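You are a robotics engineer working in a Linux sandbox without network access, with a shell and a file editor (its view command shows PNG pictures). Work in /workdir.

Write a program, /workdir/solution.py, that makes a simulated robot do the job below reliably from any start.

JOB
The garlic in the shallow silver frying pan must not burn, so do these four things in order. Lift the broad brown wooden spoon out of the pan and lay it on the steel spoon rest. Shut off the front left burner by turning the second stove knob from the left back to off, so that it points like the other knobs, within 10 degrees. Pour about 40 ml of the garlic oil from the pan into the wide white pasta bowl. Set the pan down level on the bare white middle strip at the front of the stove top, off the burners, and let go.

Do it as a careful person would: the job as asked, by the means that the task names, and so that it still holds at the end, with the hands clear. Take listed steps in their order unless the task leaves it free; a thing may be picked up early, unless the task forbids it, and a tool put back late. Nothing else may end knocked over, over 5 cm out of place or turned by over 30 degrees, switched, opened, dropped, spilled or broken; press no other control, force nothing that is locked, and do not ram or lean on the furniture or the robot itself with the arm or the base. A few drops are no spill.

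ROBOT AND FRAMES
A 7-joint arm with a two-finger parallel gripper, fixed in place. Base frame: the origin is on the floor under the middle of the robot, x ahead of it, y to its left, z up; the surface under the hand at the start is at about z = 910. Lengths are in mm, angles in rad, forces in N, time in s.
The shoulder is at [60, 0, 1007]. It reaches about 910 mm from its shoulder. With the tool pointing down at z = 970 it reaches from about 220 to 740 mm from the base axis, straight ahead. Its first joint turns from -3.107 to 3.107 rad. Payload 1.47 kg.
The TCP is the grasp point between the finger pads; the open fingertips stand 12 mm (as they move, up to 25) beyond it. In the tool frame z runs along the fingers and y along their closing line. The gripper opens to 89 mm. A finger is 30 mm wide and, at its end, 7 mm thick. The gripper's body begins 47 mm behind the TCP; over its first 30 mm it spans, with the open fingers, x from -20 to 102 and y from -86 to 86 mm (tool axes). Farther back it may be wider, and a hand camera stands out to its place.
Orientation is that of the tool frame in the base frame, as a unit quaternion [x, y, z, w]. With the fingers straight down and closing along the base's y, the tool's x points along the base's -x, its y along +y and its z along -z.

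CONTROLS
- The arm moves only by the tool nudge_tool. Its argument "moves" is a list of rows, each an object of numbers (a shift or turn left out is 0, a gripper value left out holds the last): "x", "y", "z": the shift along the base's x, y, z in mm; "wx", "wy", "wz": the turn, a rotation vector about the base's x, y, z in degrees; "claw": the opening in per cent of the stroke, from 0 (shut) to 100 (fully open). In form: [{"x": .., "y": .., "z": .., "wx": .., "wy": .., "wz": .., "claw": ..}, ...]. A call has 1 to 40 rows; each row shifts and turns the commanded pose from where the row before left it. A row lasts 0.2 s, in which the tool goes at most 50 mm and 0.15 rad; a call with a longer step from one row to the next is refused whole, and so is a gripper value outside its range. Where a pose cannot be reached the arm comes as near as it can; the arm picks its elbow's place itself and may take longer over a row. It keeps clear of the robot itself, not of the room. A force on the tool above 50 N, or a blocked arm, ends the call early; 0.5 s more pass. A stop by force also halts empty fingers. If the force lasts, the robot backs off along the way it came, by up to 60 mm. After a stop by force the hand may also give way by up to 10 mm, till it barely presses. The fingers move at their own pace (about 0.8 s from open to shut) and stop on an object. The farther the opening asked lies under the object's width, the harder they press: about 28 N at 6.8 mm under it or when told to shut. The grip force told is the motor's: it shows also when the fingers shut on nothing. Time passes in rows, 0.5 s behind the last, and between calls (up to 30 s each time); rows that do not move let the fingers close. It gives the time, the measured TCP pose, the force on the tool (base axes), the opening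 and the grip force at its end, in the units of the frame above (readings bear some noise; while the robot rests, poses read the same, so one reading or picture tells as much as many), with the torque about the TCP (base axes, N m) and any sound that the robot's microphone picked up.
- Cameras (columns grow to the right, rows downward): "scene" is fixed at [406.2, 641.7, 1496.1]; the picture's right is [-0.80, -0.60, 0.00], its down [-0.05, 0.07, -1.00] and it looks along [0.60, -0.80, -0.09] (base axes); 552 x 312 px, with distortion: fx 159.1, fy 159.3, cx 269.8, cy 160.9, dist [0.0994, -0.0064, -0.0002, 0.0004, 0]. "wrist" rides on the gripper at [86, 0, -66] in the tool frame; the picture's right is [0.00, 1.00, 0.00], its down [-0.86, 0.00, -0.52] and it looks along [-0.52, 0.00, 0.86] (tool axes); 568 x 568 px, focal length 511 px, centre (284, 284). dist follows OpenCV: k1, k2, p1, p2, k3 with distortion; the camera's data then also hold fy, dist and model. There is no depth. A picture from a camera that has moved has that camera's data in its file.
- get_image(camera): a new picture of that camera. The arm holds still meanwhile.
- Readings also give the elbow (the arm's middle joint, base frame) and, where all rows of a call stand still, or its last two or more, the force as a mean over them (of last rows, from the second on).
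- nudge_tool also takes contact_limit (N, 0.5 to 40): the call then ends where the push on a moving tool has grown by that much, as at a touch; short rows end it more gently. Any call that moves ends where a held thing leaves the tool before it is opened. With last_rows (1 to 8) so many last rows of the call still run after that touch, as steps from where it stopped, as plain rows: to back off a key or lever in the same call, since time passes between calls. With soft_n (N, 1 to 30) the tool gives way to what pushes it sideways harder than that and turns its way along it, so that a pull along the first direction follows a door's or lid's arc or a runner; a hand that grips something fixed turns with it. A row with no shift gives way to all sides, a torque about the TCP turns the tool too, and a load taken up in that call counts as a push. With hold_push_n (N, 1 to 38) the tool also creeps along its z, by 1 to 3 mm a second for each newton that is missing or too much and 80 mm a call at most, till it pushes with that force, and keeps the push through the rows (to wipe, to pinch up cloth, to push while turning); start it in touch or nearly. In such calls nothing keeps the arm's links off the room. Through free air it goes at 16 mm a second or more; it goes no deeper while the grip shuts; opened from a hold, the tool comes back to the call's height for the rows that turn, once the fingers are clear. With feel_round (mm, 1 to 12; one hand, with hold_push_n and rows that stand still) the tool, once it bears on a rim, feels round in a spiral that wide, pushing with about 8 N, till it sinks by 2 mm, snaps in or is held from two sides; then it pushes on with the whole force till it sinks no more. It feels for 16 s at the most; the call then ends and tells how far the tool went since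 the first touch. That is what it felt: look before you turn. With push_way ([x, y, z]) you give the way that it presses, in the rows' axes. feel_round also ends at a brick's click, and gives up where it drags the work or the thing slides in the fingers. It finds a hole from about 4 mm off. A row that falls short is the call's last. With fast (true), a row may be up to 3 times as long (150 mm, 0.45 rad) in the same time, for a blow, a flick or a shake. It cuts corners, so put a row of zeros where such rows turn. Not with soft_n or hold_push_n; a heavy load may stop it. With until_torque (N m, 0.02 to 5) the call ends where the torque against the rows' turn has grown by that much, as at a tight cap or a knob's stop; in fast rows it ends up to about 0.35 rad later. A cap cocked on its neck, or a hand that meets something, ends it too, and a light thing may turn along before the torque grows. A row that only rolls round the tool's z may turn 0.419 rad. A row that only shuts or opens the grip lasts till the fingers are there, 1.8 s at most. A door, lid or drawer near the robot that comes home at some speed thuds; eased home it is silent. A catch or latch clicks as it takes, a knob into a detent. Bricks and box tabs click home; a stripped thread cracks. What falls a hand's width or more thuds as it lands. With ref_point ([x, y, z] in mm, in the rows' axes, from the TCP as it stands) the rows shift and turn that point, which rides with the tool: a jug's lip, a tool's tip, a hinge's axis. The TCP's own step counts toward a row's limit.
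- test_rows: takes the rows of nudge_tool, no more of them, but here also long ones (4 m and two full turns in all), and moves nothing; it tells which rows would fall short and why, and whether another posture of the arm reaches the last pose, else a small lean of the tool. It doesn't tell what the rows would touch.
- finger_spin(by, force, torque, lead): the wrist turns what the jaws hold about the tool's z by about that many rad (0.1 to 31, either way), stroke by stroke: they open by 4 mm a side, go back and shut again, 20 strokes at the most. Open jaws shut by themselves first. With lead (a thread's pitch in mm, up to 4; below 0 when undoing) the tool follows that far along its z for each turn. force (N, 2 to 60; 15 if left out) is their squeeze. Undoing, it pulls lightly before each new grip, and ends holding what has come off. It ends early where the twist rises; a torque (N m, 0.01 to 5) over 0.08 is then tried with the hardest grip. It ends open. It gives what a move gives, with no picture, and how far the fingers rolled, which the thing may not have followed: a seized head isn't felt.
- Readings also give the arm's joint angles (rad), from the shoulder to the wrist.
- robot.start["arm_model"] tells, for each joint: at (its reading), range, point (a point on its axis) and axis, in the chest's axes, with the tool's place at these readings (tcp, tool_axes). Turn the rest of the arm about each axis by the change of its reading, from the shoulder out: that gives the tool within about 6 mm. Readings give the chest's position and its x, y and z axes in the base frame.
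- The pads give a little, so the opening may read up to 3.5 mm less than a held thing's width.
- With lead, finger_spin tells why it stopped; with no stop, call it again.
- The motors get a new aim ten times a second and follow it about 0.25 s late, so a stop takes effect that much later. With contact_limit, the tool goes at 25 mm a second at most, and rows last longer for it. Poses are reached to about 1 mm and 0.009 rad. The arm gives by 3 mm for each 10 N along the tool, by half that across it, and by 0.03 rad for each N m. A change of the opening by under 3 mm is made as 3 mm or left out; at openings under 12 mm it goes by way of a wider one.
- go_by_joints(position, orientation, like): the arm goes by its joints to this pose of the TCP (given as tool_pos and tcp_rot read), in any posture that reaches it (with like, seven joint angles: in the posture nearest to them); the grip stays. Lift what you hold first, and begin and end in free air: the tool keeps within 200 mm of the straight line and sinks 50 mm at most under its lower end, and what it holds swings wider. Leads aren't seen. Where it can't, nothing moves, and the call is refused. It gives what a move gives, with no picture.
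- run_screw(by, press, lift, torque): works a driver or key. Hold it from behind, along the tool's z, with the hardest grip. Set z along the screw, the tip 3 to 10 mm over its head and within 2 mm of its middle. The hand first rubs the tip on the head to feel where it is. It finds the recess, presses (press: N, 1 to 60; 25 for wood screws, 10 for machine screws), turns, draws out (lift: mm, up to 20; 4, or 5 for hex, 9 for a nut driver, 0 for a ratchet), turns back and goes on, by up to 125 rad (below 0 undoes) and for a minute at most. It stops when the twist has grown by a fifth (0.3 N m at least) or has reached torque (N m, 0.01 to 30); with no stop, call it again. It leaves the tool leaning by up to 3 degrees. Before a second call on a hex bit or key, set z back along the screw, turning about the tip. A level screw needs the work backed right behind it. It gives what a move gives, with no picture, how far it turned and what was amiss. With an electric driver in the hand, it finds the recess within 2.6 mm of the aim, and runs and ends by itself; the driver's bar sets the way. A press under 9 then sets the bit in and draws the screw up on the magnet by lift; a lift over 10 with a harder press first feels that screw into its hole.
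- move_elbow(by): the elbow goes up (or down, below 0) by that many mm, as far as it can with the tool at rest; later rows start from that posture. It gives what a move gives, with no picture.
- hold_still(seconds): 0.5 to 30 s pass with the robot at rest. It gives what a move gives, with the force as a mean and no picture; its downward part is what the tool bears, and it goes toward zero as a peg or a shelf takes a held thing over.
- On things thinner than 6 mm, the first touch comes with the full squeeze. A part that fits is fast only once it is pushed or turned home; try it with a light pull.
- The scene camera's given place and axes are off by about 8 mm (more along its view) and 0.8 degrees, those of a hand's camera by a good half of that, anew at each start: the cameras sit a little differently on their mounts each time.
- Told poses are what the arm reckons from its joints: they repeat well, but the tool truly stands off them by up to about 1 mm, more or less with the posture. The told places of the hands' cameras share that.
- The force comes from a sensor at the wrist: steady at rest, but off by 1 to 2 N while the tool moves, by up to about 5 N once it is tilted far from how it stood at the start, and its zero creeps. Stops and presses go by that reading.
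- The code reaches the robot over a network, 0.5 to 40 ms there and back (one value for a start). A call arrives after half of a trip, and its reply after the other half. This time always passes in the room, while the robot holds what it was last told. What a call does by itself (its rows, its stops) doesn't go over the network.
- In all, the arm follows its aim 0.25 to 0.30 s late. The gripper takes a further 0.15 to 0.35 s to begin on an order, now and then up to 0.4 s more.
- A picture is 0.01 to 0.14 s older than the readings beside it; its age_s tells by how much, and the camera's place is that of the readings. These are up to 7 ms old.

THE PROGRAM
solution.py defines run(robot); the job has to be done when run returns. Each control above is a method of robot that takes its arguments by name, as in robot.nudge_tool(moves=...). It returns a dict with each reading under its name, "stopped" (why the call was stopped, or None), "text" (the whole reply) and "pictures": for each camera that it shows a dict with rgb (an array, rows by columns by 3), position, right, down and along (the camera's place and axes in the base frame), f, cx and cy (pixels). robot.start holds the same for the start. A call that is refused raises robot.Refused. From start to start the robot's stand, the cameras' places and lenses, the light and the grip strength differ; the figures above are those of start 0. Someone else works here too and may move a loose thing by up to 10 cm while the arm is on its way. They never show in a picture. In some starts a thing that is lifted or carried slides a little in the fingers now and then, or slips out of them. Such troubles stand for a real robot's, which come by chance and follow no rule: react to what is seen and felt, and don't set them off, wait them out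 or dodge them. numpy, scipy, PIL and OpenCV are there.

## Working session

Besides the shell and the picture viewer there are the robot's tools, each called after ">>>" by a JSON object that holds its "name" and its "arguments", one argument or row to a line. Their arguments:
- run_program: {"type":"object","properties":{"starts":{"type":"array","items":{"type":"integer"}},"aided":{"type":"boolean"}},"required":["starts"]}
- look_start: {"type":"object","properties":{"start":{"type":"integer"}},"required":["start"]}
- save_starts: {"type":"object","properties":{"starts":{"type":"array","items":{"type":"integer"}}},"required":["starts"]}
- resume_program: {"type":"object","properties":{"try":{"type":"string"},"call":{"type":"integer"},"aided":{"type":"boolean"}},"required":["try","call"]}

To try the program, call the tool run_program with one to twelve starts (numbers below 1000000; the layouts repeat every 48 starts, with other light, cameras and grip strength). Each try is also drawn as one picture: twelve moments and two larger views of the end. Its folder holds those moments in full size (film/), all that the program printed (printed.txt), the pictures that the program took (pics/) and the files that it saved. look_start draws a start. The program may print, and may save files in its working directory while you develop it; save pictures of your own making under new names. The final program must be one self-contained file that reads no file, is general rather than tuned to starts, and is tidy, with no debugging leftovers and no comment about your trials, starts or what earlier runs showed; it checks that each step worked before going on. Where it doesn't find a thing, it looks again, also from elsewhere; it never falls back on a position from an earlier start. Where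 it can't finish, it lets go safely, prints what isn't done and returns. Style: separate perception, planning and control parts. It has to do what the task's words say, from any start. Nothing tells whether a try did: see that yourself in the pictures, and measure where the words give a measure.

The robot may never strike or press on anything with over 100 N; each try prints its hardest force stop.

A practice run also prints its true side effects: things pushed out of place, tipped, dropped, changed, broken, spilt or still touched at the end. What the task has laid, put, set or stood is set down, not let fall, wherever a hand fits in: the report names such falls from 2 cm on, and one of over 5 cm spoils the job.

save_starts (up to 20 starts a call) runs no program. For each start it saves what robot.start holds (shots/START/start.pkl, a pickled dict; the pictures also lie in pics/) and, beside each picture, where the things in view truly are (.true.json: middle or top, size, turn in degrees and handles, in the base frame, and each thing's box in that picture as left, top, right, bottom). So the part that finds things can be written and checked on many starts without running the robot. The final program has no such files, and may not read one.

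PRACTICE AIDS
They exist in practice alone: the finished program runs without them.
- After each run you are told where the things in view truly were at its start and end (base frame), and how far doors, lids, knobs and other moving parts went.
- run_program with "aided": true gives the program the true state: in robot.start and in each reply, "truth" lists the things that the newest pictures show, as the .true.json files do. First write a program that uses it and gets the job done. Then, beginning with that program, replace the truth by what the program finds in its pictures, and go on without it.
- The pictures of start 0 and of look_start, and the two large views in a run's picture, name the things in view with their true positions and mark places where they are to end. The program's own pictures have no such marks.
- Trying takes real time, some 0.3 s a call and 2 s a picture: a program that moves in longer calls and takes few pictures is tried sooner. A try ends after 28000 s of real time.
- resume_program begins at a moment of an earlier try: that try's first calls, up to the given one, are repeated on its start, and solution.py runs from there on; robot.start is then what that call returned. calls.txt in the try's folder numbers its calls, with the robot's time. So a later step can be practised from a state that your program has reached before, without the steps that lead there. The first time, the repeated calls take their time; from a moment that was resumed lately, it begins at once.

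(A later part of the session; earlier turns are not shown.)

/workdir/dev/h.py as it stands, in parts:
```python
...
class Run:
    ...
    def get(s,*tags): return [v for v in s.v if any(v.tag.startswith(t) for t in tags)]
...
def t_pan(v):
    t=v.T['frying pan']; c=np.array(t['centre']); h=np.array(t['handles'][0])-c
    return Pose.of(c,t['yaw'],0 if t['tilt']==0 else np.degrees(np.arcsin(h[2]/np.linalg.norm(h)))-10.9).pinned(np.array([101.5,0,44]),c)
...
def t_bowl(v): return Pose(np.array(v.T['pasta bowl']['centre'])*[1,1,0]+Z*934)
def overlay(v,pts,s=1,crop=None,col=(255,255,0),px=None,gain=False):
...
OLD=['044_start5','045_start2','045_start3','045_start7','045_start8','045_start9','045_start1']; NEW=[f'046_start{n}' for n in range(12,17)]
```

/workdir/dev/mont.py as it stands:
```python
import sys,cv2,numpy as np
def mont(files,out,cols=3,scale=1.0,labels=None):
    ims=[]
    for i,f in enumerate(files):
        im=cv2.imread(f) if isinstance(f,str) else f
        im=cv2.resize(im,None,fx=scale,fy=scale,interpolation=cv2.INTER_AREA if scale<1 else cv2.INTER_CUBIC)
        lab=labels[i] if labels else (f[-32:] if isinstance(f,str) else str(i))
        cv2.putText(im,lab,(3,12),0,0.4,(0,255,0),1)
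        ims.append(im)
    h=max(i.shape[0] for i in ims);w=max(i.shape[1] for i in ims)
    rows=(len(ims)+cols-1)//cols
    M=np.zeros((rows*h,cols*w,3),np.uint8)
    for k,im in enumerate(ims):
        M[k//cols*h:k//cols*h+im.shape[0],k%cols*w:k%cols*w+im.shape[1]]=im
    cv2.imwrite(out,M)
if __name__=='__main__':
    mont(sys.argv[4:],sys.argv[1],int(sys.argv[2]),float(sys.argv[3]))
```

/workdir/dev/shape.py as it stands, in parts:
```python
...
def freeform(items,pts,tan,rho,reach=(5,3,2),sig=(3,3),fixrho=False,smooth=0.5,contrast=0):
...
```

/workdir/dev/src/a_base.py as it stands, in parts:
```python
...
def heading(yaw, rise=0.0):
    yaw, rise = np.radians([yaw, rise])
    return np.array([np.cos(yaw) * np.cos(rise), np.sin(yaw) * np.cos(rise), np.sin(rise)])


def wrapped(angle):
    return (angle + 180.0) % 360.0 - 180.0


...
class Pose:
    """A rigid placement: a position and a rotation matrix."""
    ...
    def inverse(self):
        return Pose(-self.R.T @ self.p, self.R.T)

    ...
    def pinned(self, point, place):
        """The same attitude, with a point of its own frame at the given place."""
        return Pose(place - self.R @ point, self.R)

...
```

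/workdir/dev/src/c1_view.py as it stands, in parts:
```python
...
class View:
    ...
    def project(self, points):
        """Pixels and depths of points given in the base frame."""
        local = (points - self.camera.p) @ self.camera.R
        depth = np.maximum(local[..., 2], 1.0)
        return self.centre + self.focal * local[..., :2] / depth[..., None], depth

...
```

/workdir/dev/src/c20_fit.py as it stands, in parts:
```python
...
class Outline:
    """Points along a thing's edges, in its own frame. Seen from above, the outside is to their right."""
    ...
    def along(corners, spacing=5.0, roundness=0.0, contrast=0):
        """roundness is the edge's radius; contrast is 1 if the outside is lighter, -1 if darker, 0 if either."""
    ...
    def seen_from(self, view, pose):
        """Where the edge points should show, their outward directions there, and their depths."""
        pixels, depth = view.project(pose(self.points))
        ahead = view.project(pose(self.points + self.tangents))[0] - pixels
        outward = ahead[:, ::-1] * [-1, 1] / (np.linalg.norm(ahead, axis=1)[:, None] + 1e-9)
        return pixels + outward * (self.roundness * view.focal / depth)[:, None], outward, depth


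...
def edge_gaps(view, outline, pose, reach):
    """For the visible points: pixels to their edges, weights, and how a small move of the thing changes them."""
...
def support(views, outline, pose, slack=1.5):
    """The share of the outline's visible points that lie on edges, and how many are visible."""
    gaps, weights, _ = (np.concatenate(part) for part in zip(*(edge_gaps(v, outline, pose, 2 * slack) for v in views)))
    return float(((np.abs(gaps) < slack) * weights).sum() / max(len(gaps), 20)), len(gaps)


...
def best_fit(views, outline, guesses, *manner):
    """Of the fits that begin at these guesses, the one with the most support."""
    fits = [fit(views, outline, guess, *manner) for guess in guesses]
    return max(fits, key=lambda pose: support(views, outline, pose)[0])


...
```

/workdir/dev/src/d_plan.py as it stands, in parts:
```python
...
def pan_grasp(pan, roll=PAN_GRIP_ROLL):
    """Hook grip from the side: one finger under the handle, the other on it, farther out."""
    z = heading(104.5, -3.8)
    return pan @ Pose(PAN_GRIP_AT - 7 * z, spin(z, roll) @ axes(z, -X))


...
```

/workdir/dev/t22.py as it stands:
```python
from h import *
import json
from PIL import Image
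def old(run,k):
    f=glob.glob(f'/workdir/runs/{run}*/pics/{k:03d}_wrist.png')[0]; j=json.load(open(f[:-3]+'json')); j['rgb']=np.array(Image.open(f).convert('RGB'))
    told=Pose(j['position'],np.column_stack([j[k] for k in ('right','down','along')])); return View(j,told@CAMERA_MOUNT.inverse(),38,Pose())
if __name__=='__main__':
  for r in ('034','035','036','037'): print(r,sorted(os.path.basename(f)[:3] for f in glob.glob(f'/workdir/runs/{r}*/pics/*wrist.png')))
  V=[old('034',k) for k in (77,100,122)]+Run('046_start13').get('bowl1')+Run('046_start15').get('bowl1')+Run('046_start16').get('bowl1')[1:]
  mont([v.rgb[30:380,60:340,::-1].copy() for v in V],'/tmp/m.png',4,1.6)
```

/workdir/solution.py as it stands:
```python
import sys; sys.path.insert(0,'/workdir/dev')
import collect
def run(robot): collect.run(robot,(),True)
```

View /workdir/runs/047_start13/film.png

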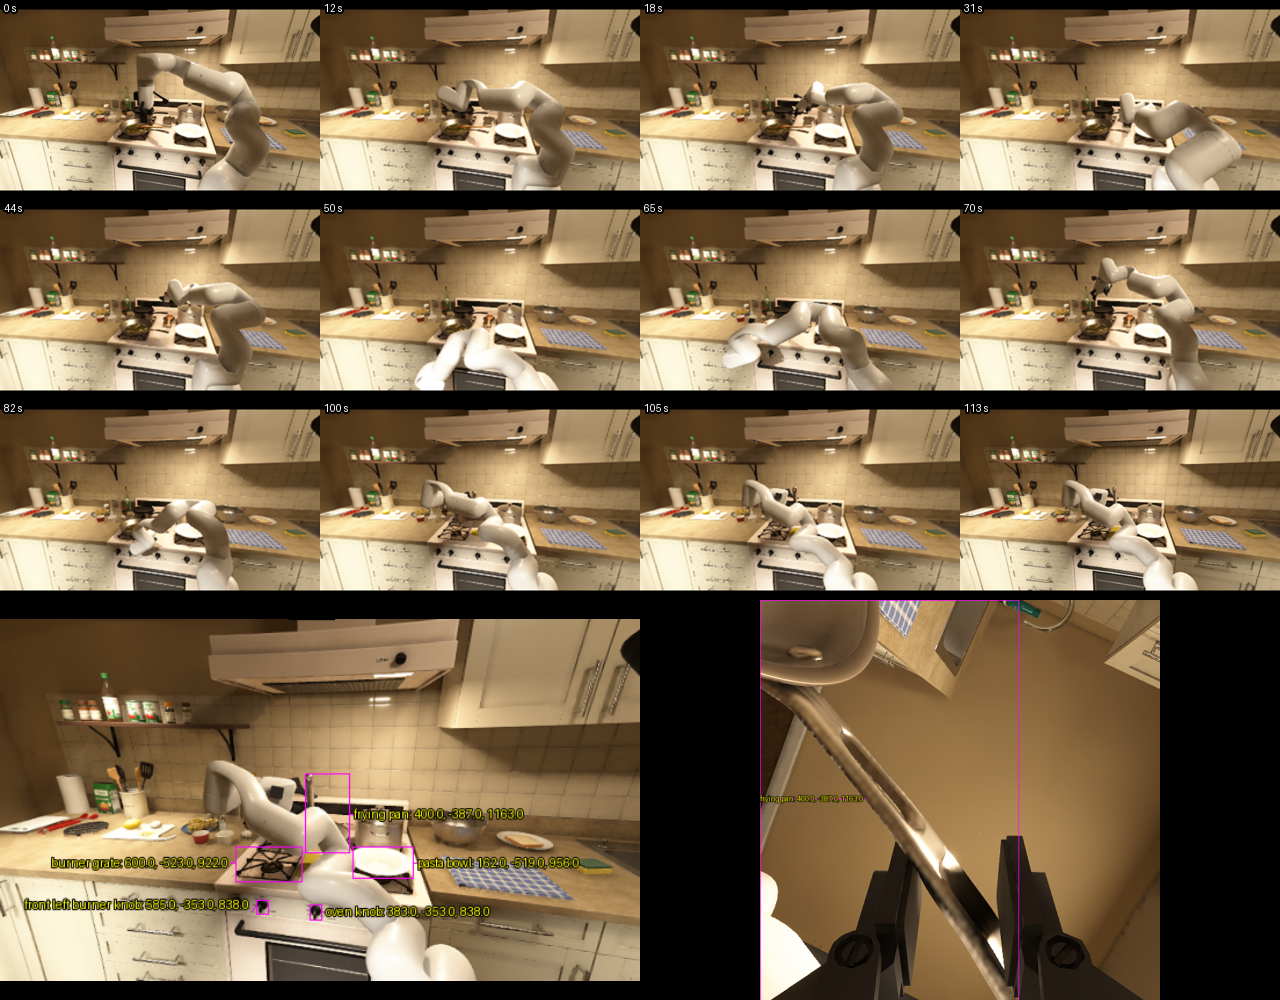

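```bash
cd /workdir; for r in 032 033 034 035 036 037 038 039; do echo == $r; d=$(ls -d runs/${r}_*); ls $d | tr '\n' ' '; echo; tail -25 $d/printed.txt | cut -c1-200; done 2>&1 | head -150
```

```text
== 032
calls.txt film film.png pics printed.txt solution.py 
== 033
calls.txt film film.png printed.txt solution.py 
x t=99 w=10.4 g=27.9 o=[ 315. -431. 1089.] yaw=95.0 pitch=58.5/58 tcp=[223.7  -5.9  66.2] roll=-8.8 cl=84 j3=-0.56 
== 034
calls.txt film film.png pics printed.txt solution.py 
dM [-0.012, 0.005, 0.006, 0.001, -0.007, -0.01]
x t=94 w=36.0 g=27.0 o=[  33. -335. 1038.] yaw=102.0 pitch=33.9/34 tcp=[213.5  -6.6  65. ] roll=30.0 cl=68 j3=0.01 
dM [-0.003, -0.008, -0.019, -0.017, -0.024, -0.018]
x t=123 w=35.6 g=25.9 o=[  33. -336. 1041.] yaw=102.0 pitch=35.6/35 tcp=[213.5  -6.7  65. ] roll=29.6 cl=70 j3=-0.01 
dM [0.002, 0.019, -0.0, -0.002, -0.008, -0.011]
x t=152 w=35.2 g=24.3 o=[  33. -337. 1045.] yaw=102.0 pitch=37.6/37 tcp=[214.   -8.1  64.8] roll=28.8 cl=77 j3=-0.03 
x t=194 w=10.0 g=27.9 o=[ 314. -413. 1091.] yaw=97.0 pitch=61.7/61 tcp=[222.2  -5.8  66.3] roll=-8.8 cl=85 j3=0.02 
== 035
calls.txt film film.png pics printed.txt solution.py 
dM [-0.011, -0.01, -0.002, -0.01, -0.017, -0.02]
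x t=182 w=34.8 g=23.6 o=[  33. -337. 1050.] yaw=102.0 pitch=39.8/39 tcp=[213.4  -8.5  64.8] roll=28.2 cl=83 j3=-0.04 
x t=224 w=10.4 g=22.1 o=[ 315. -426. 1091.] yaw=96.0 pitch=60.2/60 tcp=[221.8  -5.9  66.4] roll=-9.0 cl=87 j3=-0.62 
== 036
calls.txt film film.png pics printed.txt solution.py 
dM [0.0, -0.005, -0.005, 0.002, 0.001, -0.002]
x t=184 w=32.0 g=22.6 o=[  35. -347. 1058.] yaw=102.0 pitch=40.3/40 tcp=[214.6  -8.3  65.4] roll=25.6 cl=88 j3=-0.07 
x t=227 w=10.0 g=27.6 o=[ 314. -427. 1093.] yaw=96.0 pitch=59.3/59 tcp=[222.1  -6.1  66.2] roll=-9.0 cl=86 j3=-0.28 
== 037
calls.txt film film.png pics printed.txt solution.py 
dM [0.001, -0.009, -0.009, -0.007, 0.004, -0.009]
x t=185 w=29.6 g=22.7 o=[  35. -346. 1066.] yaw=102.0 pitch=45.6/45 tcp=[216.2  -7.1  65.8] roll=22.5 cl=89 j3=-0.12 
x t=228 w=10.0 g=27.8 o=[ 313. -414. 1090.] yaw=97.0 pitch=62.1/62 tcp=[222.8  -5.7  66.7] roll=-8.9 cl=86 j3=-0.08 
== 038
calls.txt film film.png pics printed.txt solution.py 
x t=164 w=10.0 g=27.7 o=[ 313. -417. 1089.] yaw=97.0 pitch=61.6/61 tcp=[221.   -6.4  66.4] roll=-9.0 cl=85 j3=-0.70 
== 039
calls.txt film film.png pics printed.txt solution.py 
x t=136 w=10.0 g=27.2 o=[ 312. -430. 1090.] yaw=95.0 pitch=58.9/58 tcp=[221.7  -6.5  66. ] roll=-8.8 cl=85 j3=-0.59 
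```

```bash
cd /workdir; for r in 034 035 036 037 038 039; do echo == $r; d=$(ls -d runs/${r}_*); tail -4 $d/solution.py; head -3 $d/calls.txt; grep -n -i -E "resum|repeat" $d/calls.txt | head -3; wc -l $d/calls.txt; done; cat dev/exp5.py | head -70; cd dev; python3 - <<'E'
from t22 import *
V=[old(r,k) for r,k in (('034',100),('034',122),('035',123),('035',146),('036',124),('036',146),('037',124),('037',146))]
mont([v.rgb[30:380,60:340,::-1].copy() for v in V],'/tmp/m.png',4,1.3)
E
```

```text
== 034
import sys; sys.path.insert(0,'/workdir/dev')
from exp3 import *
def run(robot): pour(robot,[34,35.5,37.5])
1 2.8 s go_by_joints
2 4.4 s nudge_tool
3 5.9 s nudge_tool
104 runs/034_start0/calls.txt
== 035
import sys; sys.path.insert(0,'/workdir/dev')
from exp3 import *
def run(robot): pour(robot,[39.5])
1 2.8 s go_by_joints
2 4.4 s nudge_tool
3 5.9 s nudge_tool
123 runs/035_start0/calls.txt
== 036
import sys; sys.path.insert(0,'/workdir/dev')
from exp3 import *
def run(robot): pour(robot,[42])
1 2.8 s go_by_joints
2 4.4 s nudge_tool
3 5.9 s nudge_tool
123 runs/036_start0/calls.txt
== 037
import sys; sys.path.insert(0,'/workdir/dev')
from exp3 import *
def run(robot): pour(robot,[46])
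1 2.8 s go_by_joints
2 4.4 s nudge_tool
3 5.9 s nudge_tool
123 runs/037_start0/calls.txt
== 038
import sys; sys.path.insert(0,'/workdir/dev')
from exp3 import *
def run(robot): pour(robot,[])
1 2.8 s go_by_joints
2 4.4 s nudge_tool
3 5.9 s nudge_tool
85 runs/038_start0/calls.txt
== 039
import sys; sys.path.insert(0,'/workdir/dev')
from exp3 import *
def run(robot): pour(robot,[])
1 2.8 s go_by_joints
2 4.4 s nudge_tool
3 5.9 s nudge_tool
66 runs/039_start0/calls.txt
from aided1 import *
def torq(robot,variants):
    MArm.ph='start'; MArm.prev={}; a=MArm(robot)
    sh=np.array(a.T('stove middle strip')['top'])-[281,-435,914]
    jgo(a,sh*0.5+[250,-400,1180],pitched(120,80),like=[-1.1,-0.3,0,1.7,0,1.3,0]); a.claw(38)
    def spoon():
        t=a.T('wooden spoon'); S=sf(t['yaw'],t['tilt']); return np.array(t['centre'])+S[:,1]*-4.5,S,t
    def rel():
        o,S,t=spoon(); return round(float(np.degrees(np.arccos(-S[:,0]@a.R[:,2]))),1)
    def M():
        rs=[a.take(robot.nudge_tool(moves=[{'x':0}])) for _ in range(3)]; return np.array([np.mean([np.array(r['moment'])@a.R[:,1] for r in rs]),np.mean([r['ft_force'][2] for r in rs])])
    a.take=lambda r: Arm.take(a,r)
    def grip(sc,al,dep):
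        for dz in (50,15,0):
            o,S,t=spoon(); R=pitched(t['yaw'],t['tilt']+al); n=S[:,2]
            p=o+S[:,0]*sc-n*dep+R[:,0]*15-R[:,2]*24.5
            a.go(p+n*dz,R,**(dict(step=5) if dz==0 else {}))
    grip(88,32,10); a.claw(0); a.go(a.p+[0,0,15],step=6); o,S,t=spoon(); Q=rot([0,0,1],16); c=o-S[:,0]*40
    a.go(c+Q@(a.p-c)+S[:,1]*8,Q@a.R); a.go(a.p-[0,0,14],step=4); a.claw(38); print(a.T('wooden spoon'))
    for sc,al,dep in variants:
        grip(sc,al,dep)
        m0=M(); a.claw(0); p0=a.p.copy(); R0=a.R.copy(); 
        a.go(a.p+[0,0,15],step=6); m1=M(); L=[]; r0=rel(); a.go(None,rot(a.R[:,1],-4.0)@a.R,astep=1)
        for k in range(2):
            a.go(None,rot(a.R[:,1],-2.0)@a.R,astep=1); L.append((rel(),(M()-m0).round(3)))
        print(sc,al,dep,'w',a.last['gripper_width'],'g',a.last['grip_force'],'weight',np.round(np.subtract(m1,m0),3),r0,L)
        a.go(p0+[0,0,2],step=3); a.claw(38)
```

View /tmp/m.png

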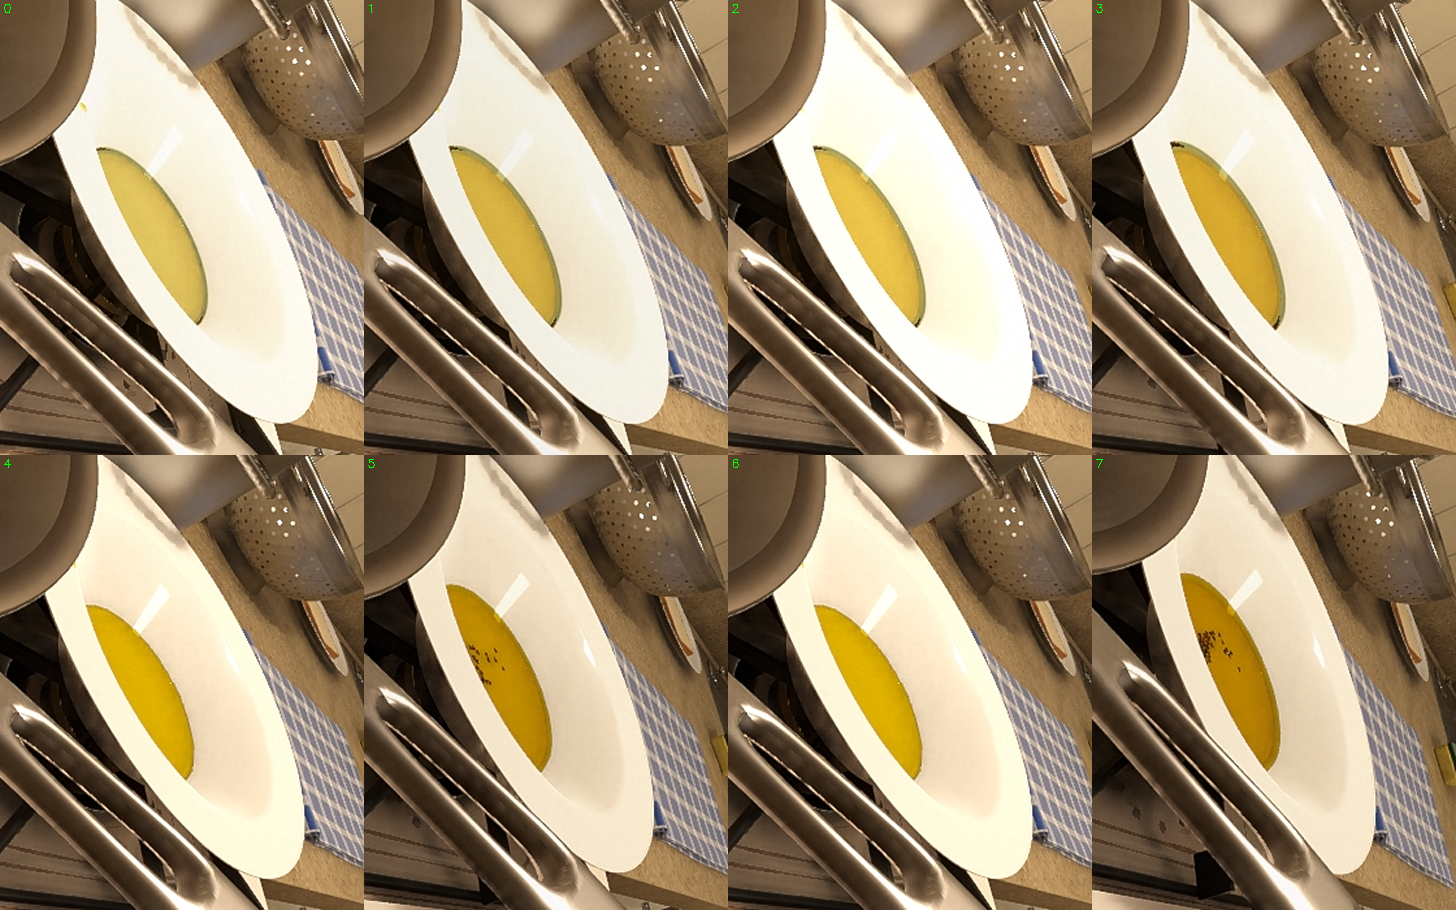

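```bash
cd /workdir/dev; python3 - <<'E'
from t22 import *
V=[old(r,k) for r,k in (('034',122),('036',124))]
ims=[v.rgb[120:300,110:240,::-1].copy() for v in V]
for n in NEW+OLD[:6]:
    R=Run(n); v=R.get('bowl1')[-1]; c=v.project(t_bowl(v)([0,0,10]))[0].round().astype(int); ims.append(v.rgb[c[1]-90:c[1]+90,c[0]-55:c[0]+75,::-1].copy())
    if n in NEW[:2]+OLD[:1]:
        v=R.get('end')[-1]; c=v.project(t_bowl(v)([0,0,10]))[0].round().astype(int); ims.append(v.rgb[c[1]-90:c[1]+90,c[0]-65:c[0]+65,::-1].copy())
ims=[cv2.resize(i,(130,180)) for i in ims]
mont(ims,'/tmp/m.png',6,2.2)
E
```

```text
(no output)
```

View /tmp/m.png

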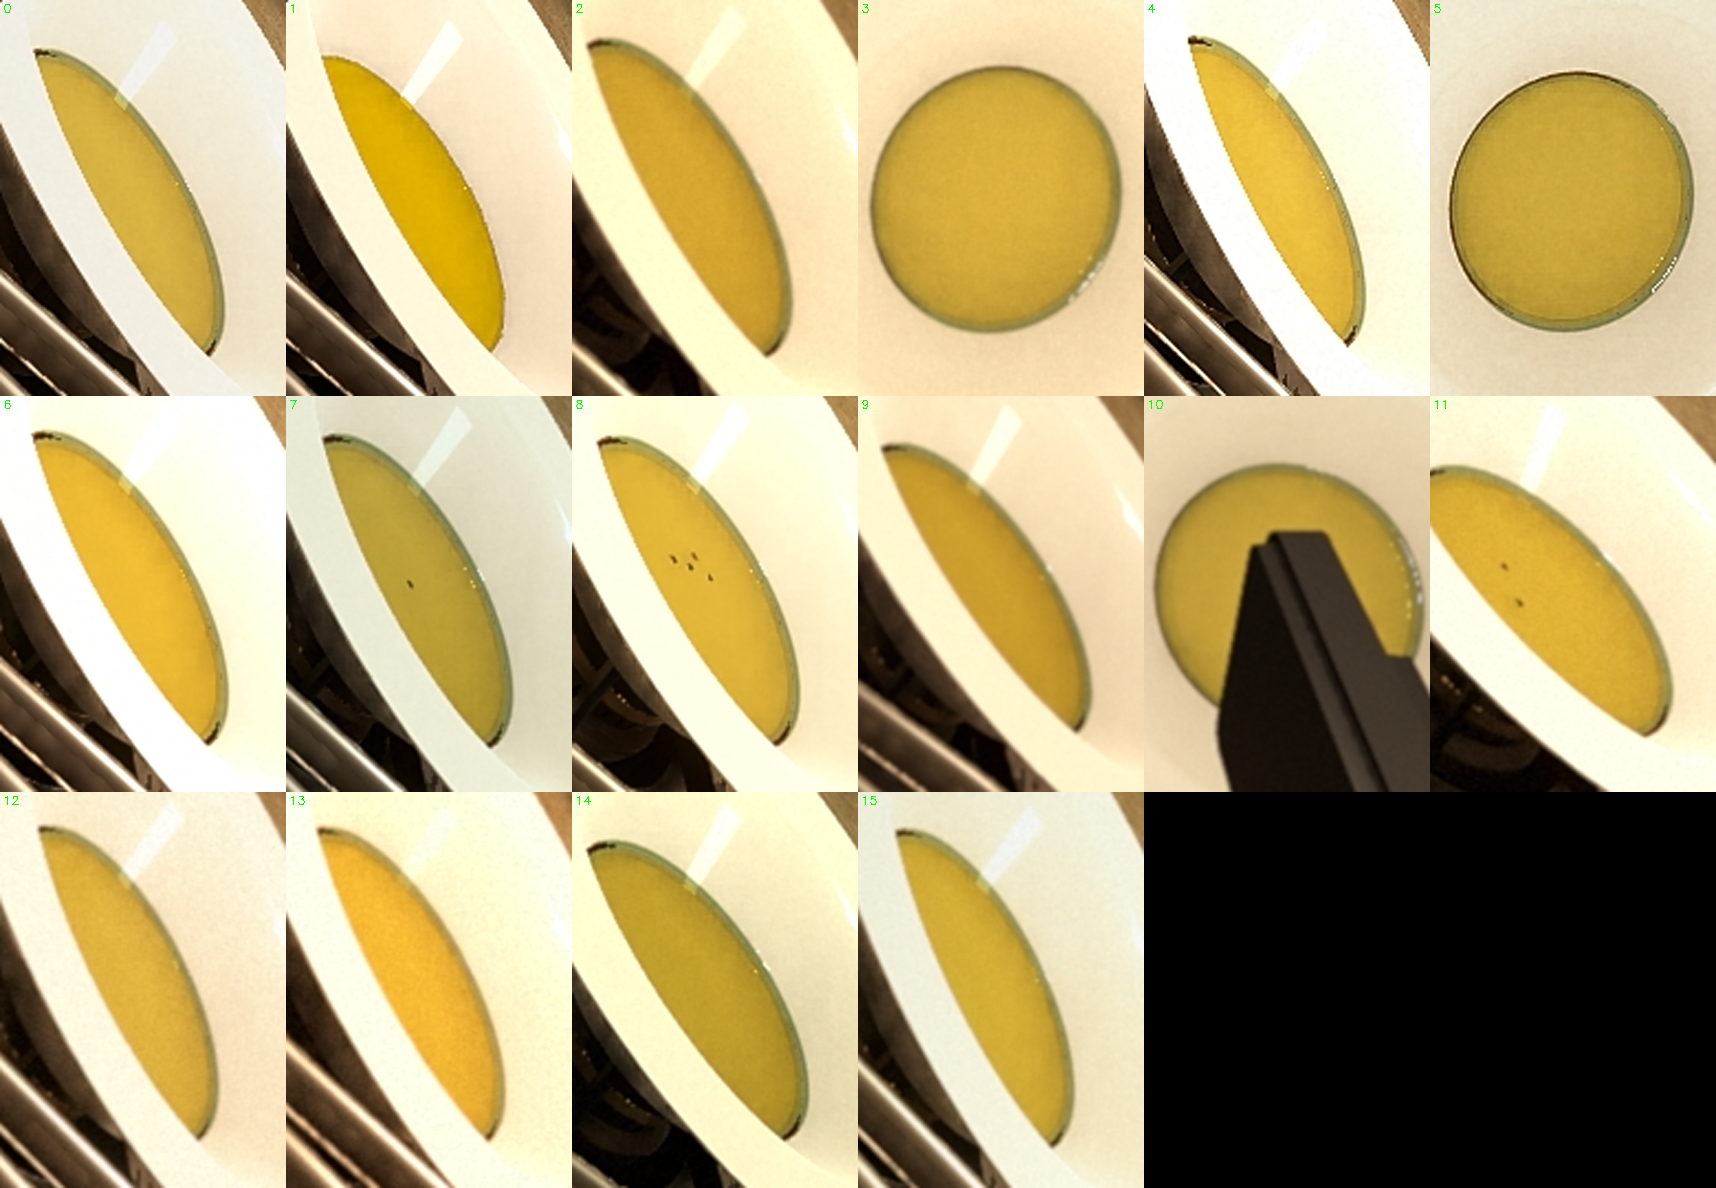

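```bash
cd /workdir/dev; cat > t24.py <<'E'
from h import *
def track_pan(view, pan):
    guesses=[pan @ Pose.of((0,0,0),pitch=p).pinned(PAN_GRIP_AT, PAN_GRIP_AT+s*heading(0,14)) for p in (-3,0,3) for s in (-12,-6,0,6)]
    return best_fit([view],PAN_FROM_THE_SIDE,guesses,(4,2,1.5,1.5,2,1.2),(14,9,6,4,3),PAN_GRIP_AT)
if __name__=='__main__':
  ims=[]
  for n in (sys.argv[1:] or NEW+OLD[:6]):
    R=Run(n); V=R.get('pan_shut','pan_lift','bowl0','prepour','pour','bowl1','low'); P=t_pan(R.get('pan0')[0]); hold=V[0].tool.inverse()@P; w=37.3; out=[]
    for v in V:
        g=v.tool@hold@Pose.of((0,0,0),pitch=0.7*(v.jaw_width-w)).pinned(PAN_GRIP_AT,PAN_GRIP_AT); w=v.jaw_width
        t0=time.process_time(); p=track_pan(v,g); hold=v.tool.inverse()@p; T=t_pan(v); c=np.array([101.5,0,44])
        d=(p(c)-T(c))@Pose.of(c,T.yaw).R; out.append(np.r_[d,wrapped(p.yaw-T.yaw),p.pitch-T.pitch,np.degrees(np.arcsin(p.R[2,1])),support([v],PAN_FROM_THE_SIDE,p,2)[0]*10,w,(time.process_time()-t0)*10])
    out=np.array(out); print(n,'mean',out[1:-2].mean(0),'sd',out[1:-2,:7].std(0),'last',out[-1,:7])
    ims.append(overlay(V[2],[(lambda O,q:q(O.points))(PAN_FROM_THE_SIDE,V[2].tool@hold)],1,(0,0,400,480)))
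  mont(ims,'/tmp/m.png',6,0.7)
E
python3 t24.py
```

```text
046_start12 mean [ 0.6 -0.6  0.   0.1  0.5 -0.1  8.6 36.2  0.7] sd [0.7 0.8 1.  0.2 0.4 0.3 0.4] last [-0.2 -0.4 -0.7 -0.   0.7  0.6  8.8]
046_start13 mean [-0.2  0.6 -0.1  0.2 -0.1 -0.   9.  35.1  0.8] sd [2.  1.3 1.  0.4 0.3 0.6 0.3] last [-0.2  1.3 -0.4 -0.4  0.3  0.5  9.3]
046_start14 mean [-1.1  0.5 -0.4  0.3  0.1  0.3  9.1 36.2  0.7] sd [3.3 1.6 1.9 0.5 0.5 0.5 0.2] last [ 0.4  0.6 -0.4  0.8  0.2  1.1  8.7]
046_start15 mean [-0.2  0.1  0.9 -0.6 -0.3  0.1  8.9 35.9  0.7] sd [0.4 1.6 1.1 0.7 0.4 0.6 0.4] last [-0.2  0.7 -0.1 -0.8 -0.   0.2  9.4]
046_start16 mean [-1.  -1.1 -0.1  0.1  0.4 -0.6  8.9 37.2  0.7] sd [2.3 3.1 2.4 1.  0.8 1.  0.3] last [-1.3  1.5 -2.2 -0.9  1.2  0.9  9.1]
044_start5 mean [-1.1  3.2 -0.9 -0.3  0.1  0.7  8.7 41.4  0.7] sd [2.8 1.7 1.9 0.7 0.7 0.9 0.4] last [-0.5  3.4 -0.4  0.1 -0.3  2.4  8.1]
045_start2 mean [-1.2 -0.5 -5.3  0.4  1.2  2.5  8.7 51.6  0.6] sd [3.9 1.6 3.5 0.7 0.8 0.9 0.4] last [ 1.   1.2 -3.3  0.5 -0.1  4.1  9.2]
045_start3 mean [-0.6  0.3 -0.6  0.3  0.  -0.3  8.7 34.7  0.7] sd [2.3 1.  0.5 0.4 0.3 0.4 0.3] last [-0.6  0.6 -1.7 -0.3  0.3  0.4  8.7]
045_start7 mean [-0.2 -0.9 -0.4  0.1  0.  -0.4  8.6 35.9  0.7] sd [0.8 1.  0.4 0.4 0.1 0.4 0.4] last [-1.2  0.5 -2.2 -0.4  0.8  0.4  8.4]
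045_start8 mean [-1.7  1.9 -3.8  0.3  0.4  1.1  8.6 41.8  0.7] sd [3.6 1.7 3.1 0.5 0.5 1.4 0.2] last [ 0.1  5.8 -5.9 -0.2  1.2  5.1  8.2]
045_start9 mean [-0.   0.7 -0.8  0.4  0.  -0.7  8.8 34.7  0.7] sd [2.2 1.3 0.8 0.4 0.3 0.5 0.3] last [ 0.5  1.2 -2.  -0.3  0.6 -0.6  9. ]
```

```bash
cd /workdir/dev; cat > t25.py <<'E'
from t24 import *
ims=[]
for n in sys.argv[1:]:
    R=Run(n); V=R.get('pan_shut','pan_lift','bowl0','prepour','pour','bowl1','low'); P=t_pan(R.get('pan0')[0]); hold=V[0].tool.inverse()@P; w=37.3; print(n)
    for v in V:
        g=v.tool@hold@Pose.of((0,0,0),pitch=0.7*(v.jaw_width-w)).pinned(PAN_GRIP_AT,PAN_GRIP_AT); w=v.jaw_width
        p=track_pan(v,g); hold=v.tool.inverse()@p; T=t_pan(v); c=np.array([101.5,0,44])
        d=(p(c)-T(c))@Pose.of(c,T.yaw).R; h=v.tool.inverse()@T; h0=V[0].tool.inverse()@P
        print('%8s'%v.tag,any(t['name']=='frying pan' for t in v.r['truth']),d,np.array([wrapped(p.yaw-T.yaw),p.pitch-T.pitch]),'roll %.1f tilt %.1f pitch %.1f w %.1f'%(np.degrees(np.arcsin(p.R[2,1])),v.T['frying pan']['tilt'],T.pitch,w),'est',(h0.inverse()@hold)(c)-c,'true',(h0.inverse()@h)(c)-c)
        if v.tag in('pan_shut','bowl0','low2'): ims.append(overlay(v,[],2,(0,0,380,460),px=[(PAN_FROM_THE_SIDE.seen_from(v,p)[0][::2],(255,255,0))],gain=True))
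mont(ims,'/tmp/m.png',3,0.7)
E
python3 t25.py 046_start16 045_start8
```

```text
046_start16
pan_shut True [ 1.1 -2.7  2.2] [ 1.2 -0.6] roll -0.3 tilt 2.0 pitch -0.3 w 37.2 est [ 2.4 -0.9  4.2] true [1.3 1.8 2. ]
pan_lift True [-5.4 -3.5 -0.5] [1.  0.4] roll -1.5 tilt 3.0 pitch -2.2 w 37.2 est [-4.  -0.7  0.6] true [1.5 2.7 1.3]
   bowl0 True [-3.8 -7.   4.1] [ 2.  -1.3] roll -2.6 tilt 2.0 pitch -0.2 w 37.2 est [-2.5 -5.   5.8] true [1.4 1.9 1.8]
 prepour True [-0.2 -4.2  3.7] [ 0.8 -0.4] roll -1.2 tilt 27.0 pitch 27.0 w 37.2 est [ 2.9 -2.1  4.4] true [1.4 2.2 1. ]
    pour True [ 0.6 -0.1 -0.8] [-0.9  0.9] roll 0.3 tilt 35.0 pitch 35.3 w 37.2 est [1.4 2.6 0.3] true [1.4 2.8 1.3]
   bowl1 True [-0.9  2.  -1.7] [-1.2  0.7] roll -0.6 tilt 2.0 pitch 0.2 w 37.2 est [ 0.4  3.7 -0.3] true [1.3 1.7 1.4]
 prepour True [ 1.1  1.1 -2.1] [-0.2  0.9] roll 0.1 tilt 26.0 pitch 26.9 w 37.2 est [ 1.   2.8 -0.8] true [0.9 1.7 1.6]
    pour True [ 1.7  1.4 -2.5] [-0.1  1.4] roll 0.8 tilt 38.0 pitch 38.6 w 37.2 est [ 1.   3.9 -1.4] true [1.2 2.5 1.5]
   bowl1 True [-1.4  1.3 -1.2] [-0.8  0.6] roll 0.0 tilt 2.0 pitch 0.1 w 37.2 est [ 0.3  4.2 -0.2] true [1.6 2.9 1. ]
     low True [-1.4  0.8 -2.4] [0.2 1.2] roll -3.7 tilt 7.0 pitch -2.6 w 37.2 est [ 0.3  3.9 -0.7] true [1.6 2.8 1.7]
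    low2 True [-1.3  1.5 -2.2] [-0.9  1.2] roll 0.9 tilt 2.0 pitch 1.7 w 37.2 est [ 0.4  3.8 -0.4] true [1.7 2.3 1.8]
045_start8
pan_shut True [-5.2 -0.3 -2.8] [0.1 0.8] roll 0.9 tilt 0.0 pitch 0.0 w 38.4 est [-4.4  0.2 -2.8] true [0.9 0.5 0. ]
pan_lift True [-4.3 -1.3 -1.2] [ 0.7 -0.3] roll -1.3 tilt 3.0 pitch -0.7 w 38.4 est [-3.9 -0.4 -2.6] true [ 0.4  0.8 -1.2]
   bowl0 True [ 0.6  2.3 -1.3] [-0.1 -0.2] roll -1.0 tilt 3.0 pitch -0.3 w 38.8 est [ 1.5  3.6 -2.2] true [ 0.9  1.2 -1. ]
 prepour True [ 1.5  1.7 -2. ] [0.  0.2] roll 1.7 tilt 29.0 pitch 30.0 w 42.0 est [-0.6  1.2 -9.5] true [-1.  -0.5 -7.1]
    pour True [ 1.8  1.5 -1.3] [0.5 0.1] roll 1.5 tilt 35.0 pitch 35.6 w 42.0 est [ 0.1  0.7 -9.3] true [-0.7 -0.7 -7.3]
   bowl1 True [-6.2  3.  -5.4] [0.1 1.2] roll 1.6 tilt 0.0 pitch 0.0 w 43.5 est [ -9.4   0.5 -15.9] true [ -3.7  -2.6 -10.1]
 prepour True [ 2.   1.4 -1.8] [0.1 0.3] roll 2.5 tilt 26.0 pitch 26.8 w 43.5 est [ -2.5  -0.8 -12.3] true [-3.7 -2.2 -9.8]
    pour True [-1.1  1.7 -9.1] [1.5 0.7] roll 1.2 tilt 39.0 pitch 39.1 w 42.0 est [-15.1  -2.5 -15.4] true [-9.  -4.3 -8.7]
   bowl1 True [-7.8  5.1 -8.1] [-0.1  0.9] roll 2.7 tilt 1.0 pitch 1.7 w 44.1 est [-18.3  -0.4 -21. ] true [-11.1  -5.6 -12.4]
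     low True [-0.4  5.1 -7.5] [-0.1  1.4] roll 0.4 tilt 5.0 pitch -2.6 w 44.1 est [-10.8  -0.4 -19. ] true [-11.5  -6.  -11.9]
    low2 True [ 0.1  5.8 -5.9] [-0.2  1.2] roll 5.1 tilt 2.0 pitch 2.4 w 43.5 est [-10.8  -0.2 -19.2] true [-11.4  -6.  -13.2]
```

View /tmp/m.png

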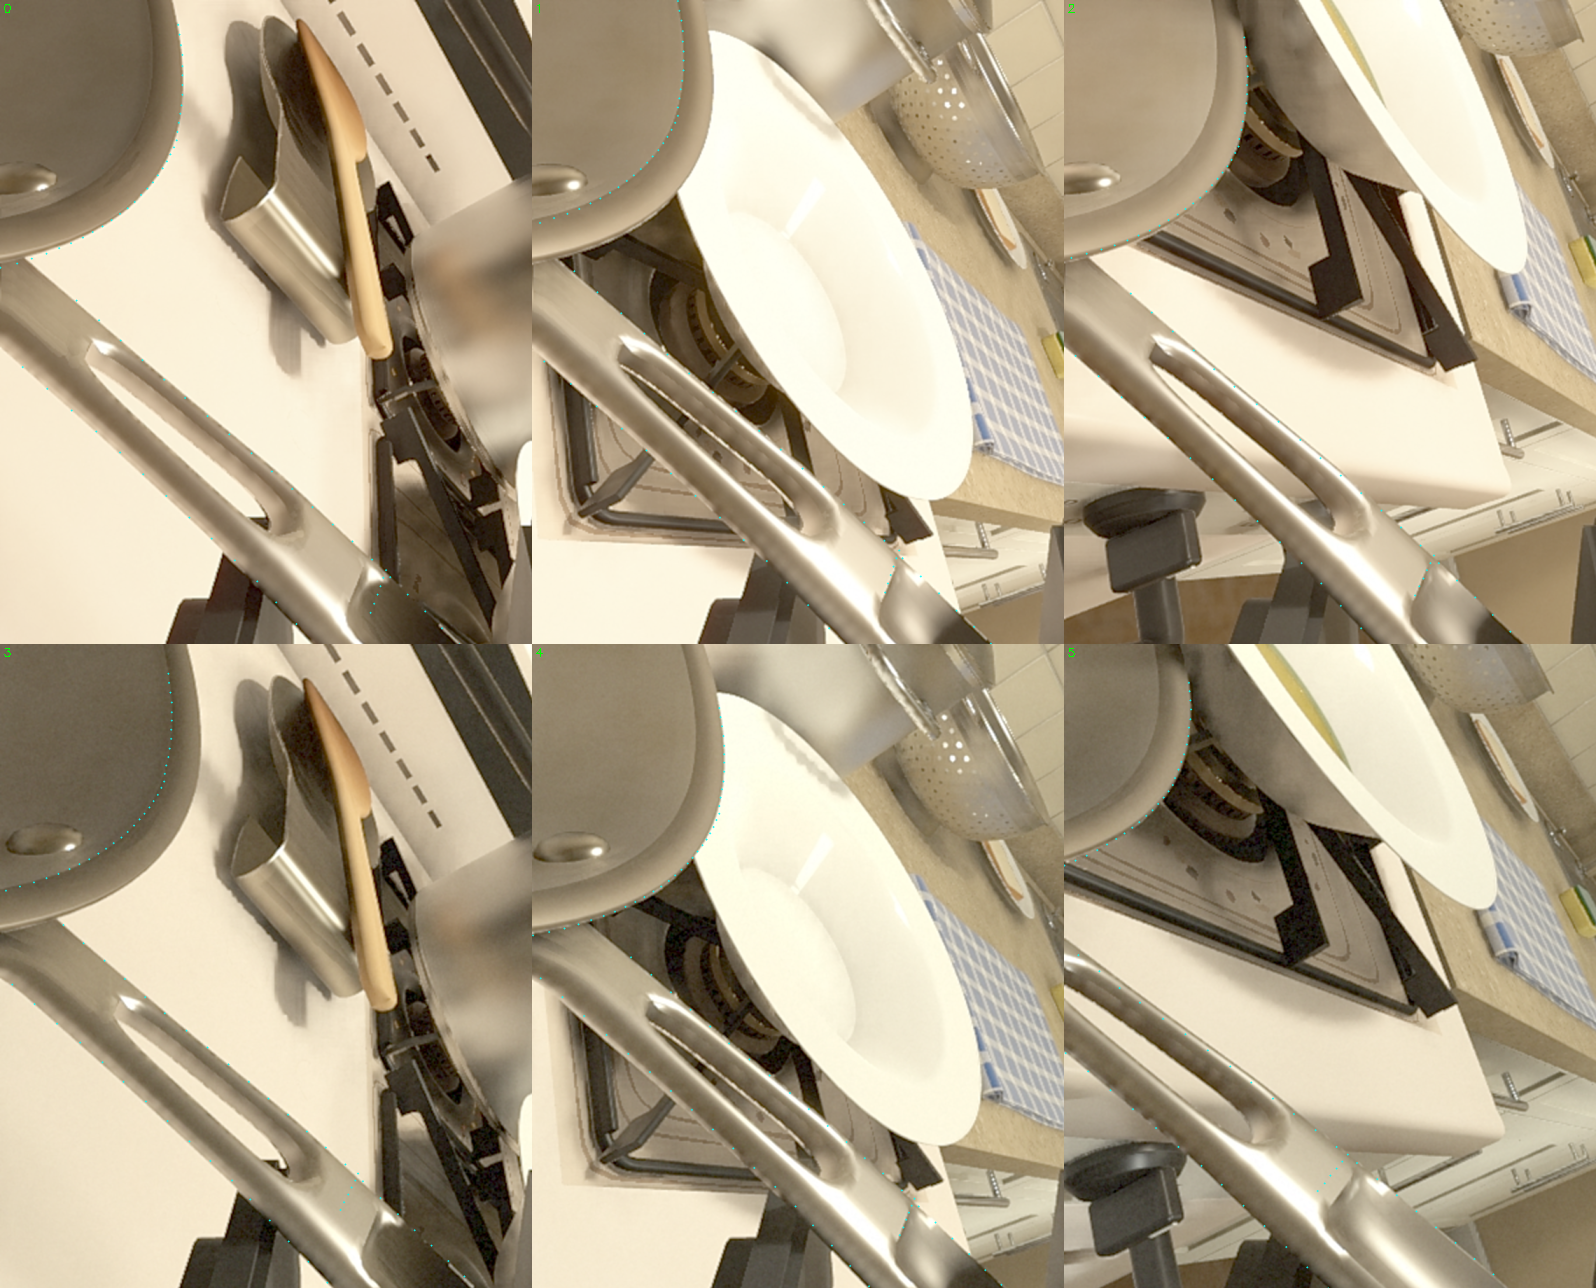

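```bash
cd /workdir/dev; cat > t26.py <<'E'
from h import *
Rs=[Run(n) for n in NEW+OLD]
for R in Rs:
    V=R.get('pan_shut','pan_lift','bowl0','prepour','pour','bowl1','low'); 
    if not V: continue
    h0=pan_grasp(Pose()).inverse(); rows=[]
    for v in V[1:]:
        T=t_pan(v); h=v.tool.inverse()@T; d=h0.inverse()@h
        rows.append(np.r_[v.jaw_width,d(PAN_GRIP_AT)-PAN_GRIP_AT,d.yaw,d.pitch])
    rows=np.array(rows); print(R.name,rows[:3].mean(0),rows[3:7].mean(0),rows[-3:].mean(0))
E
python3 t26.py; sed -n 1,60p shape.py
```

```text
046_start12 [36.4  0.3  1.   0.3  0.2 -3.5] [36.2  0.1  1.2  0.3  0.2 -3.8] [35.7 -0.1  0.4  0.7 -0.1 -4.4]
046_start13 [35.6  1.8  0.8  0.2 -0.8 -3.5] [34.9 -2.1 -1.3  0.2 -1.5 -4.7] [34.8 -3.3 -2.9 -0.6 -1.8 -4.9]
046_start14 [36.5  1.3  0.8  0.5 -1.2 -3.5] [36.1  1.5 -0.   0.5 -1.8 -3.9] [35.5  0.8 -0.7  0.4 -1.9 -4.5]
046_start15 [36.4  0.6 -1.3  0.4 -1.1 -3.3] [35.7 -0.1 -1.   0.1 -1.  -4. ] [35.  -0.4 -1.   0.1 -1.1 -4.8]
046_start16 [37.2  1.6  0.7 -0.1 -1.  -2.8] [37.2  1.3  0.5  0.1 -1.  -2.7] [37.2  1.8  0.3 -0.3 -1.1 -2.9]
044_start5 [39.6  0.7 -0.4  1.  -0.9 -0.7] [42.3 -0.7 -0.9  0.7 -0.9  1.3] [43.6 -5.1 -3.4 -0.4 -0.8  2.5]
045_start2 [48.7 -3.1 -2.   0.2  1.   5.5] [53.5 -6.7 -4.3 -1.3  1.7  8.6] [52.8 -8.9 -6.3 -1.4  1.9  8.5]
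045_start3 [36.   1.9  0.4 -0.  -1.1 -3.9] [34.3  1.3  0.3  0.2 -1.3 -5.5] [31.9  0.1 -0.3  0.2 -2.1 -7.8]
045_start7 [36.4  1.2 -0.1  0.5 -0.9 -3.5] [35.8  1.2  0.2  0.7 -1.  -4.1] [35.2  0.7 -0.4  0.  -1.2 -4.9]
045_start8 [39.7 -0.1 -0.4  0.7 -0.8 -0.6] [42.8 -5.5 -3.6 -0.8 -1.   1.6] [ 43.9 -13.2  -8.4  -2.1  -1.6   2.6]
045_start9 [36.   0.7  0.7  0.8 -1.6 -3.8] [34.5  0.6 -0.1  0.6 -2.2 -5.6] [31.7 -1.1  0.4  0.7 -2.4 -8.2]
045_start1 [   0.  -169.5  -54.5  -68.9  -24.4  -17.1] [nan nan nan nan nan nan] [   0.  -169.5  -54.5  -68.9  -24.4  -17.1]
from h import *
def freeform(items,pts,tan,rho,reach=(5,3,2),sig=(3,3),fixrho=False,smooth=0.5,contrast=0):
    "items: (view,pose). per point offsets outward and up, common roundness"
    pts=pts.copy(); N=len(pts); out=np.cross(tan,Z); out/=np.linalg.norm(out,axis=1)[:,None]; up=np.cross(out,tan); tot=np.zeros((N,2))
    for r in reach:
        O=Outline(pts,tan,np.full(N,rho),np.full(N,contrast)); I=[];G=[];W=[];A=[]
        for v,p in items:
            px,n,d=O.seen_from(v,p); sh=v.shows(px)&(d>30)
            g,w,e=edge_gaps(v,O,p,r)
            if not len(g): continue
            I.append(np.where(sh)[0]); G.append(g); W.append(w); A.append(np.c_[(e[:,:3]*out[sh]).sum(1),(e[:,:3]*up[sh]).sum(1),v.focal/d[sh]])
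        I,G,W,A=map(np.concatenate,(I,G,W,A)); x=np.zeros(2*N+1)
        import scipy.sparse as sp
        k=np.arange(len(I)); J=sp.csr_matrix((A.T.ravel(),(np.r_[k,k,k],np.r_[I,I+N,np.full(len(I),2*N)])),shape=(len(I),2*N+1))
        D=np.diff(np.eye(N),2,axis=0); P=np.zeros((2*N+1,)*2); P[:N,:N]=np.eye(N)/sig[0]**2+D.T@D/smooth**2; P[N:-1,N:-1]=np.eye(N)/sig[1]**2+4*D.T@D/smooth**2; P[-1,-1]=1e6 if fixrho else 0.1
        x0=np.r_[tot[:,0],tot[:,1],0]
        for sc in r*np.array([.6,.4,.3,.25,.25,.25]):
            t=W/(1+((G-J@x)/sc)**2)**2; x=np.linalg.solve((J.T@sp.diags(t)@J).toarray()+P,J.T@(t*G)-P@x0)
        pts+=out*x[:N,None]+up*x[N:-1,None]; rho+=x[-1]; tot+=np.c_[x[:N],x[N:-1]]
    res=G-J@x
    return pts,rho,np.mean((abs(res)<1)*W)/workdir/dev/t26.py:10: RuntimeWarning: Mean of empty slice.
  rows=np.array(rows); print(R.name,rows[:3].mean(0),rows[3:7].mean(0),rows[-3:].mean(0))
numpy/_core/_methods.py:136: RuntimeWarning: invalid value encountered in divide
  ret = um.true_divide(
```

```bash
cd /workdir/dev; cat > t27.py <<'E'
from h import *
from shape import *
Rs=[Run(n) for n in NEW+OLD[:6]]
it=[]
for R in Rs:
    for v in R.get('pan_lift','bowl0','prepour','pour','bowl1','low'):
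        it.append((v,fit([v],PAN_FROM_THE_SIDE,t_pan(v),(1,1,1,1,.5,.5),(8,5,3,2),PAN_GRIP_AT)))
A=np.radians(np.arange(50,-15,-4.)); 
for name,cor,rho in (('inner',np.c_[133.3*np.cos(A),133.3*np.sin(A),45.3+0*A],2.5),):
    O=Outline.along(cor,3); P,r,s=freeform(it,O.points,O.tangents,rho,reach=(8,5,3,2),sig=(1,1),fixrho=True,smooth=.2); print(name,r,s,' '.join('(%.1f,%.1f,%.1f|%.1f %.0f)'%(*p,np.hypot(*p[:2]),np.degrees(np.arctan2(p[1],p[0]))) for p in P[::4]))
    for k in range(0,len(P),6): print(k,np.median([edge_gaps(v,Outline(P[k:k+6],O.tangents[k:k+6],np.full(6,rho)[:len(P[k:k+6])],np.zeros(len(P[k:k+6]))),p,4)[1].mean() for v,p in it[::3]]).round(2),end='; ')
E
python3 t27.py 2>/dev/null
```

```text
inner 2.500029329203509 0.27421847 (87.7,102.1,47.2|134.6 49) (96.9,94.4,47.0|135.3 44) (103.1,83.9,45.6|132.9 39) (110.1,74.2,45.1|132.8 34) (116.5,64.3,45.1|133.1 29) (121.7,53.6,45.2|132.9 24) (126.3,42.6,45.3|133.3 19) (128.7,31.0,45.3|132.4 14) (130.1,19.2,45.3|131.5 8) (131.7,7.5,45.4|131.9 3) (132.4,-4.3,45.5|132.5 -2) (132.2,-16.1,45.4|133.1 -7) (130.3,-27.9,45.3|133.3 -12)
0 nan; 6 0.2; 12 0.3; 18 0.29; 24 0.37; 30 nan; 36 nan; 42 nan; 48 nan; 
```

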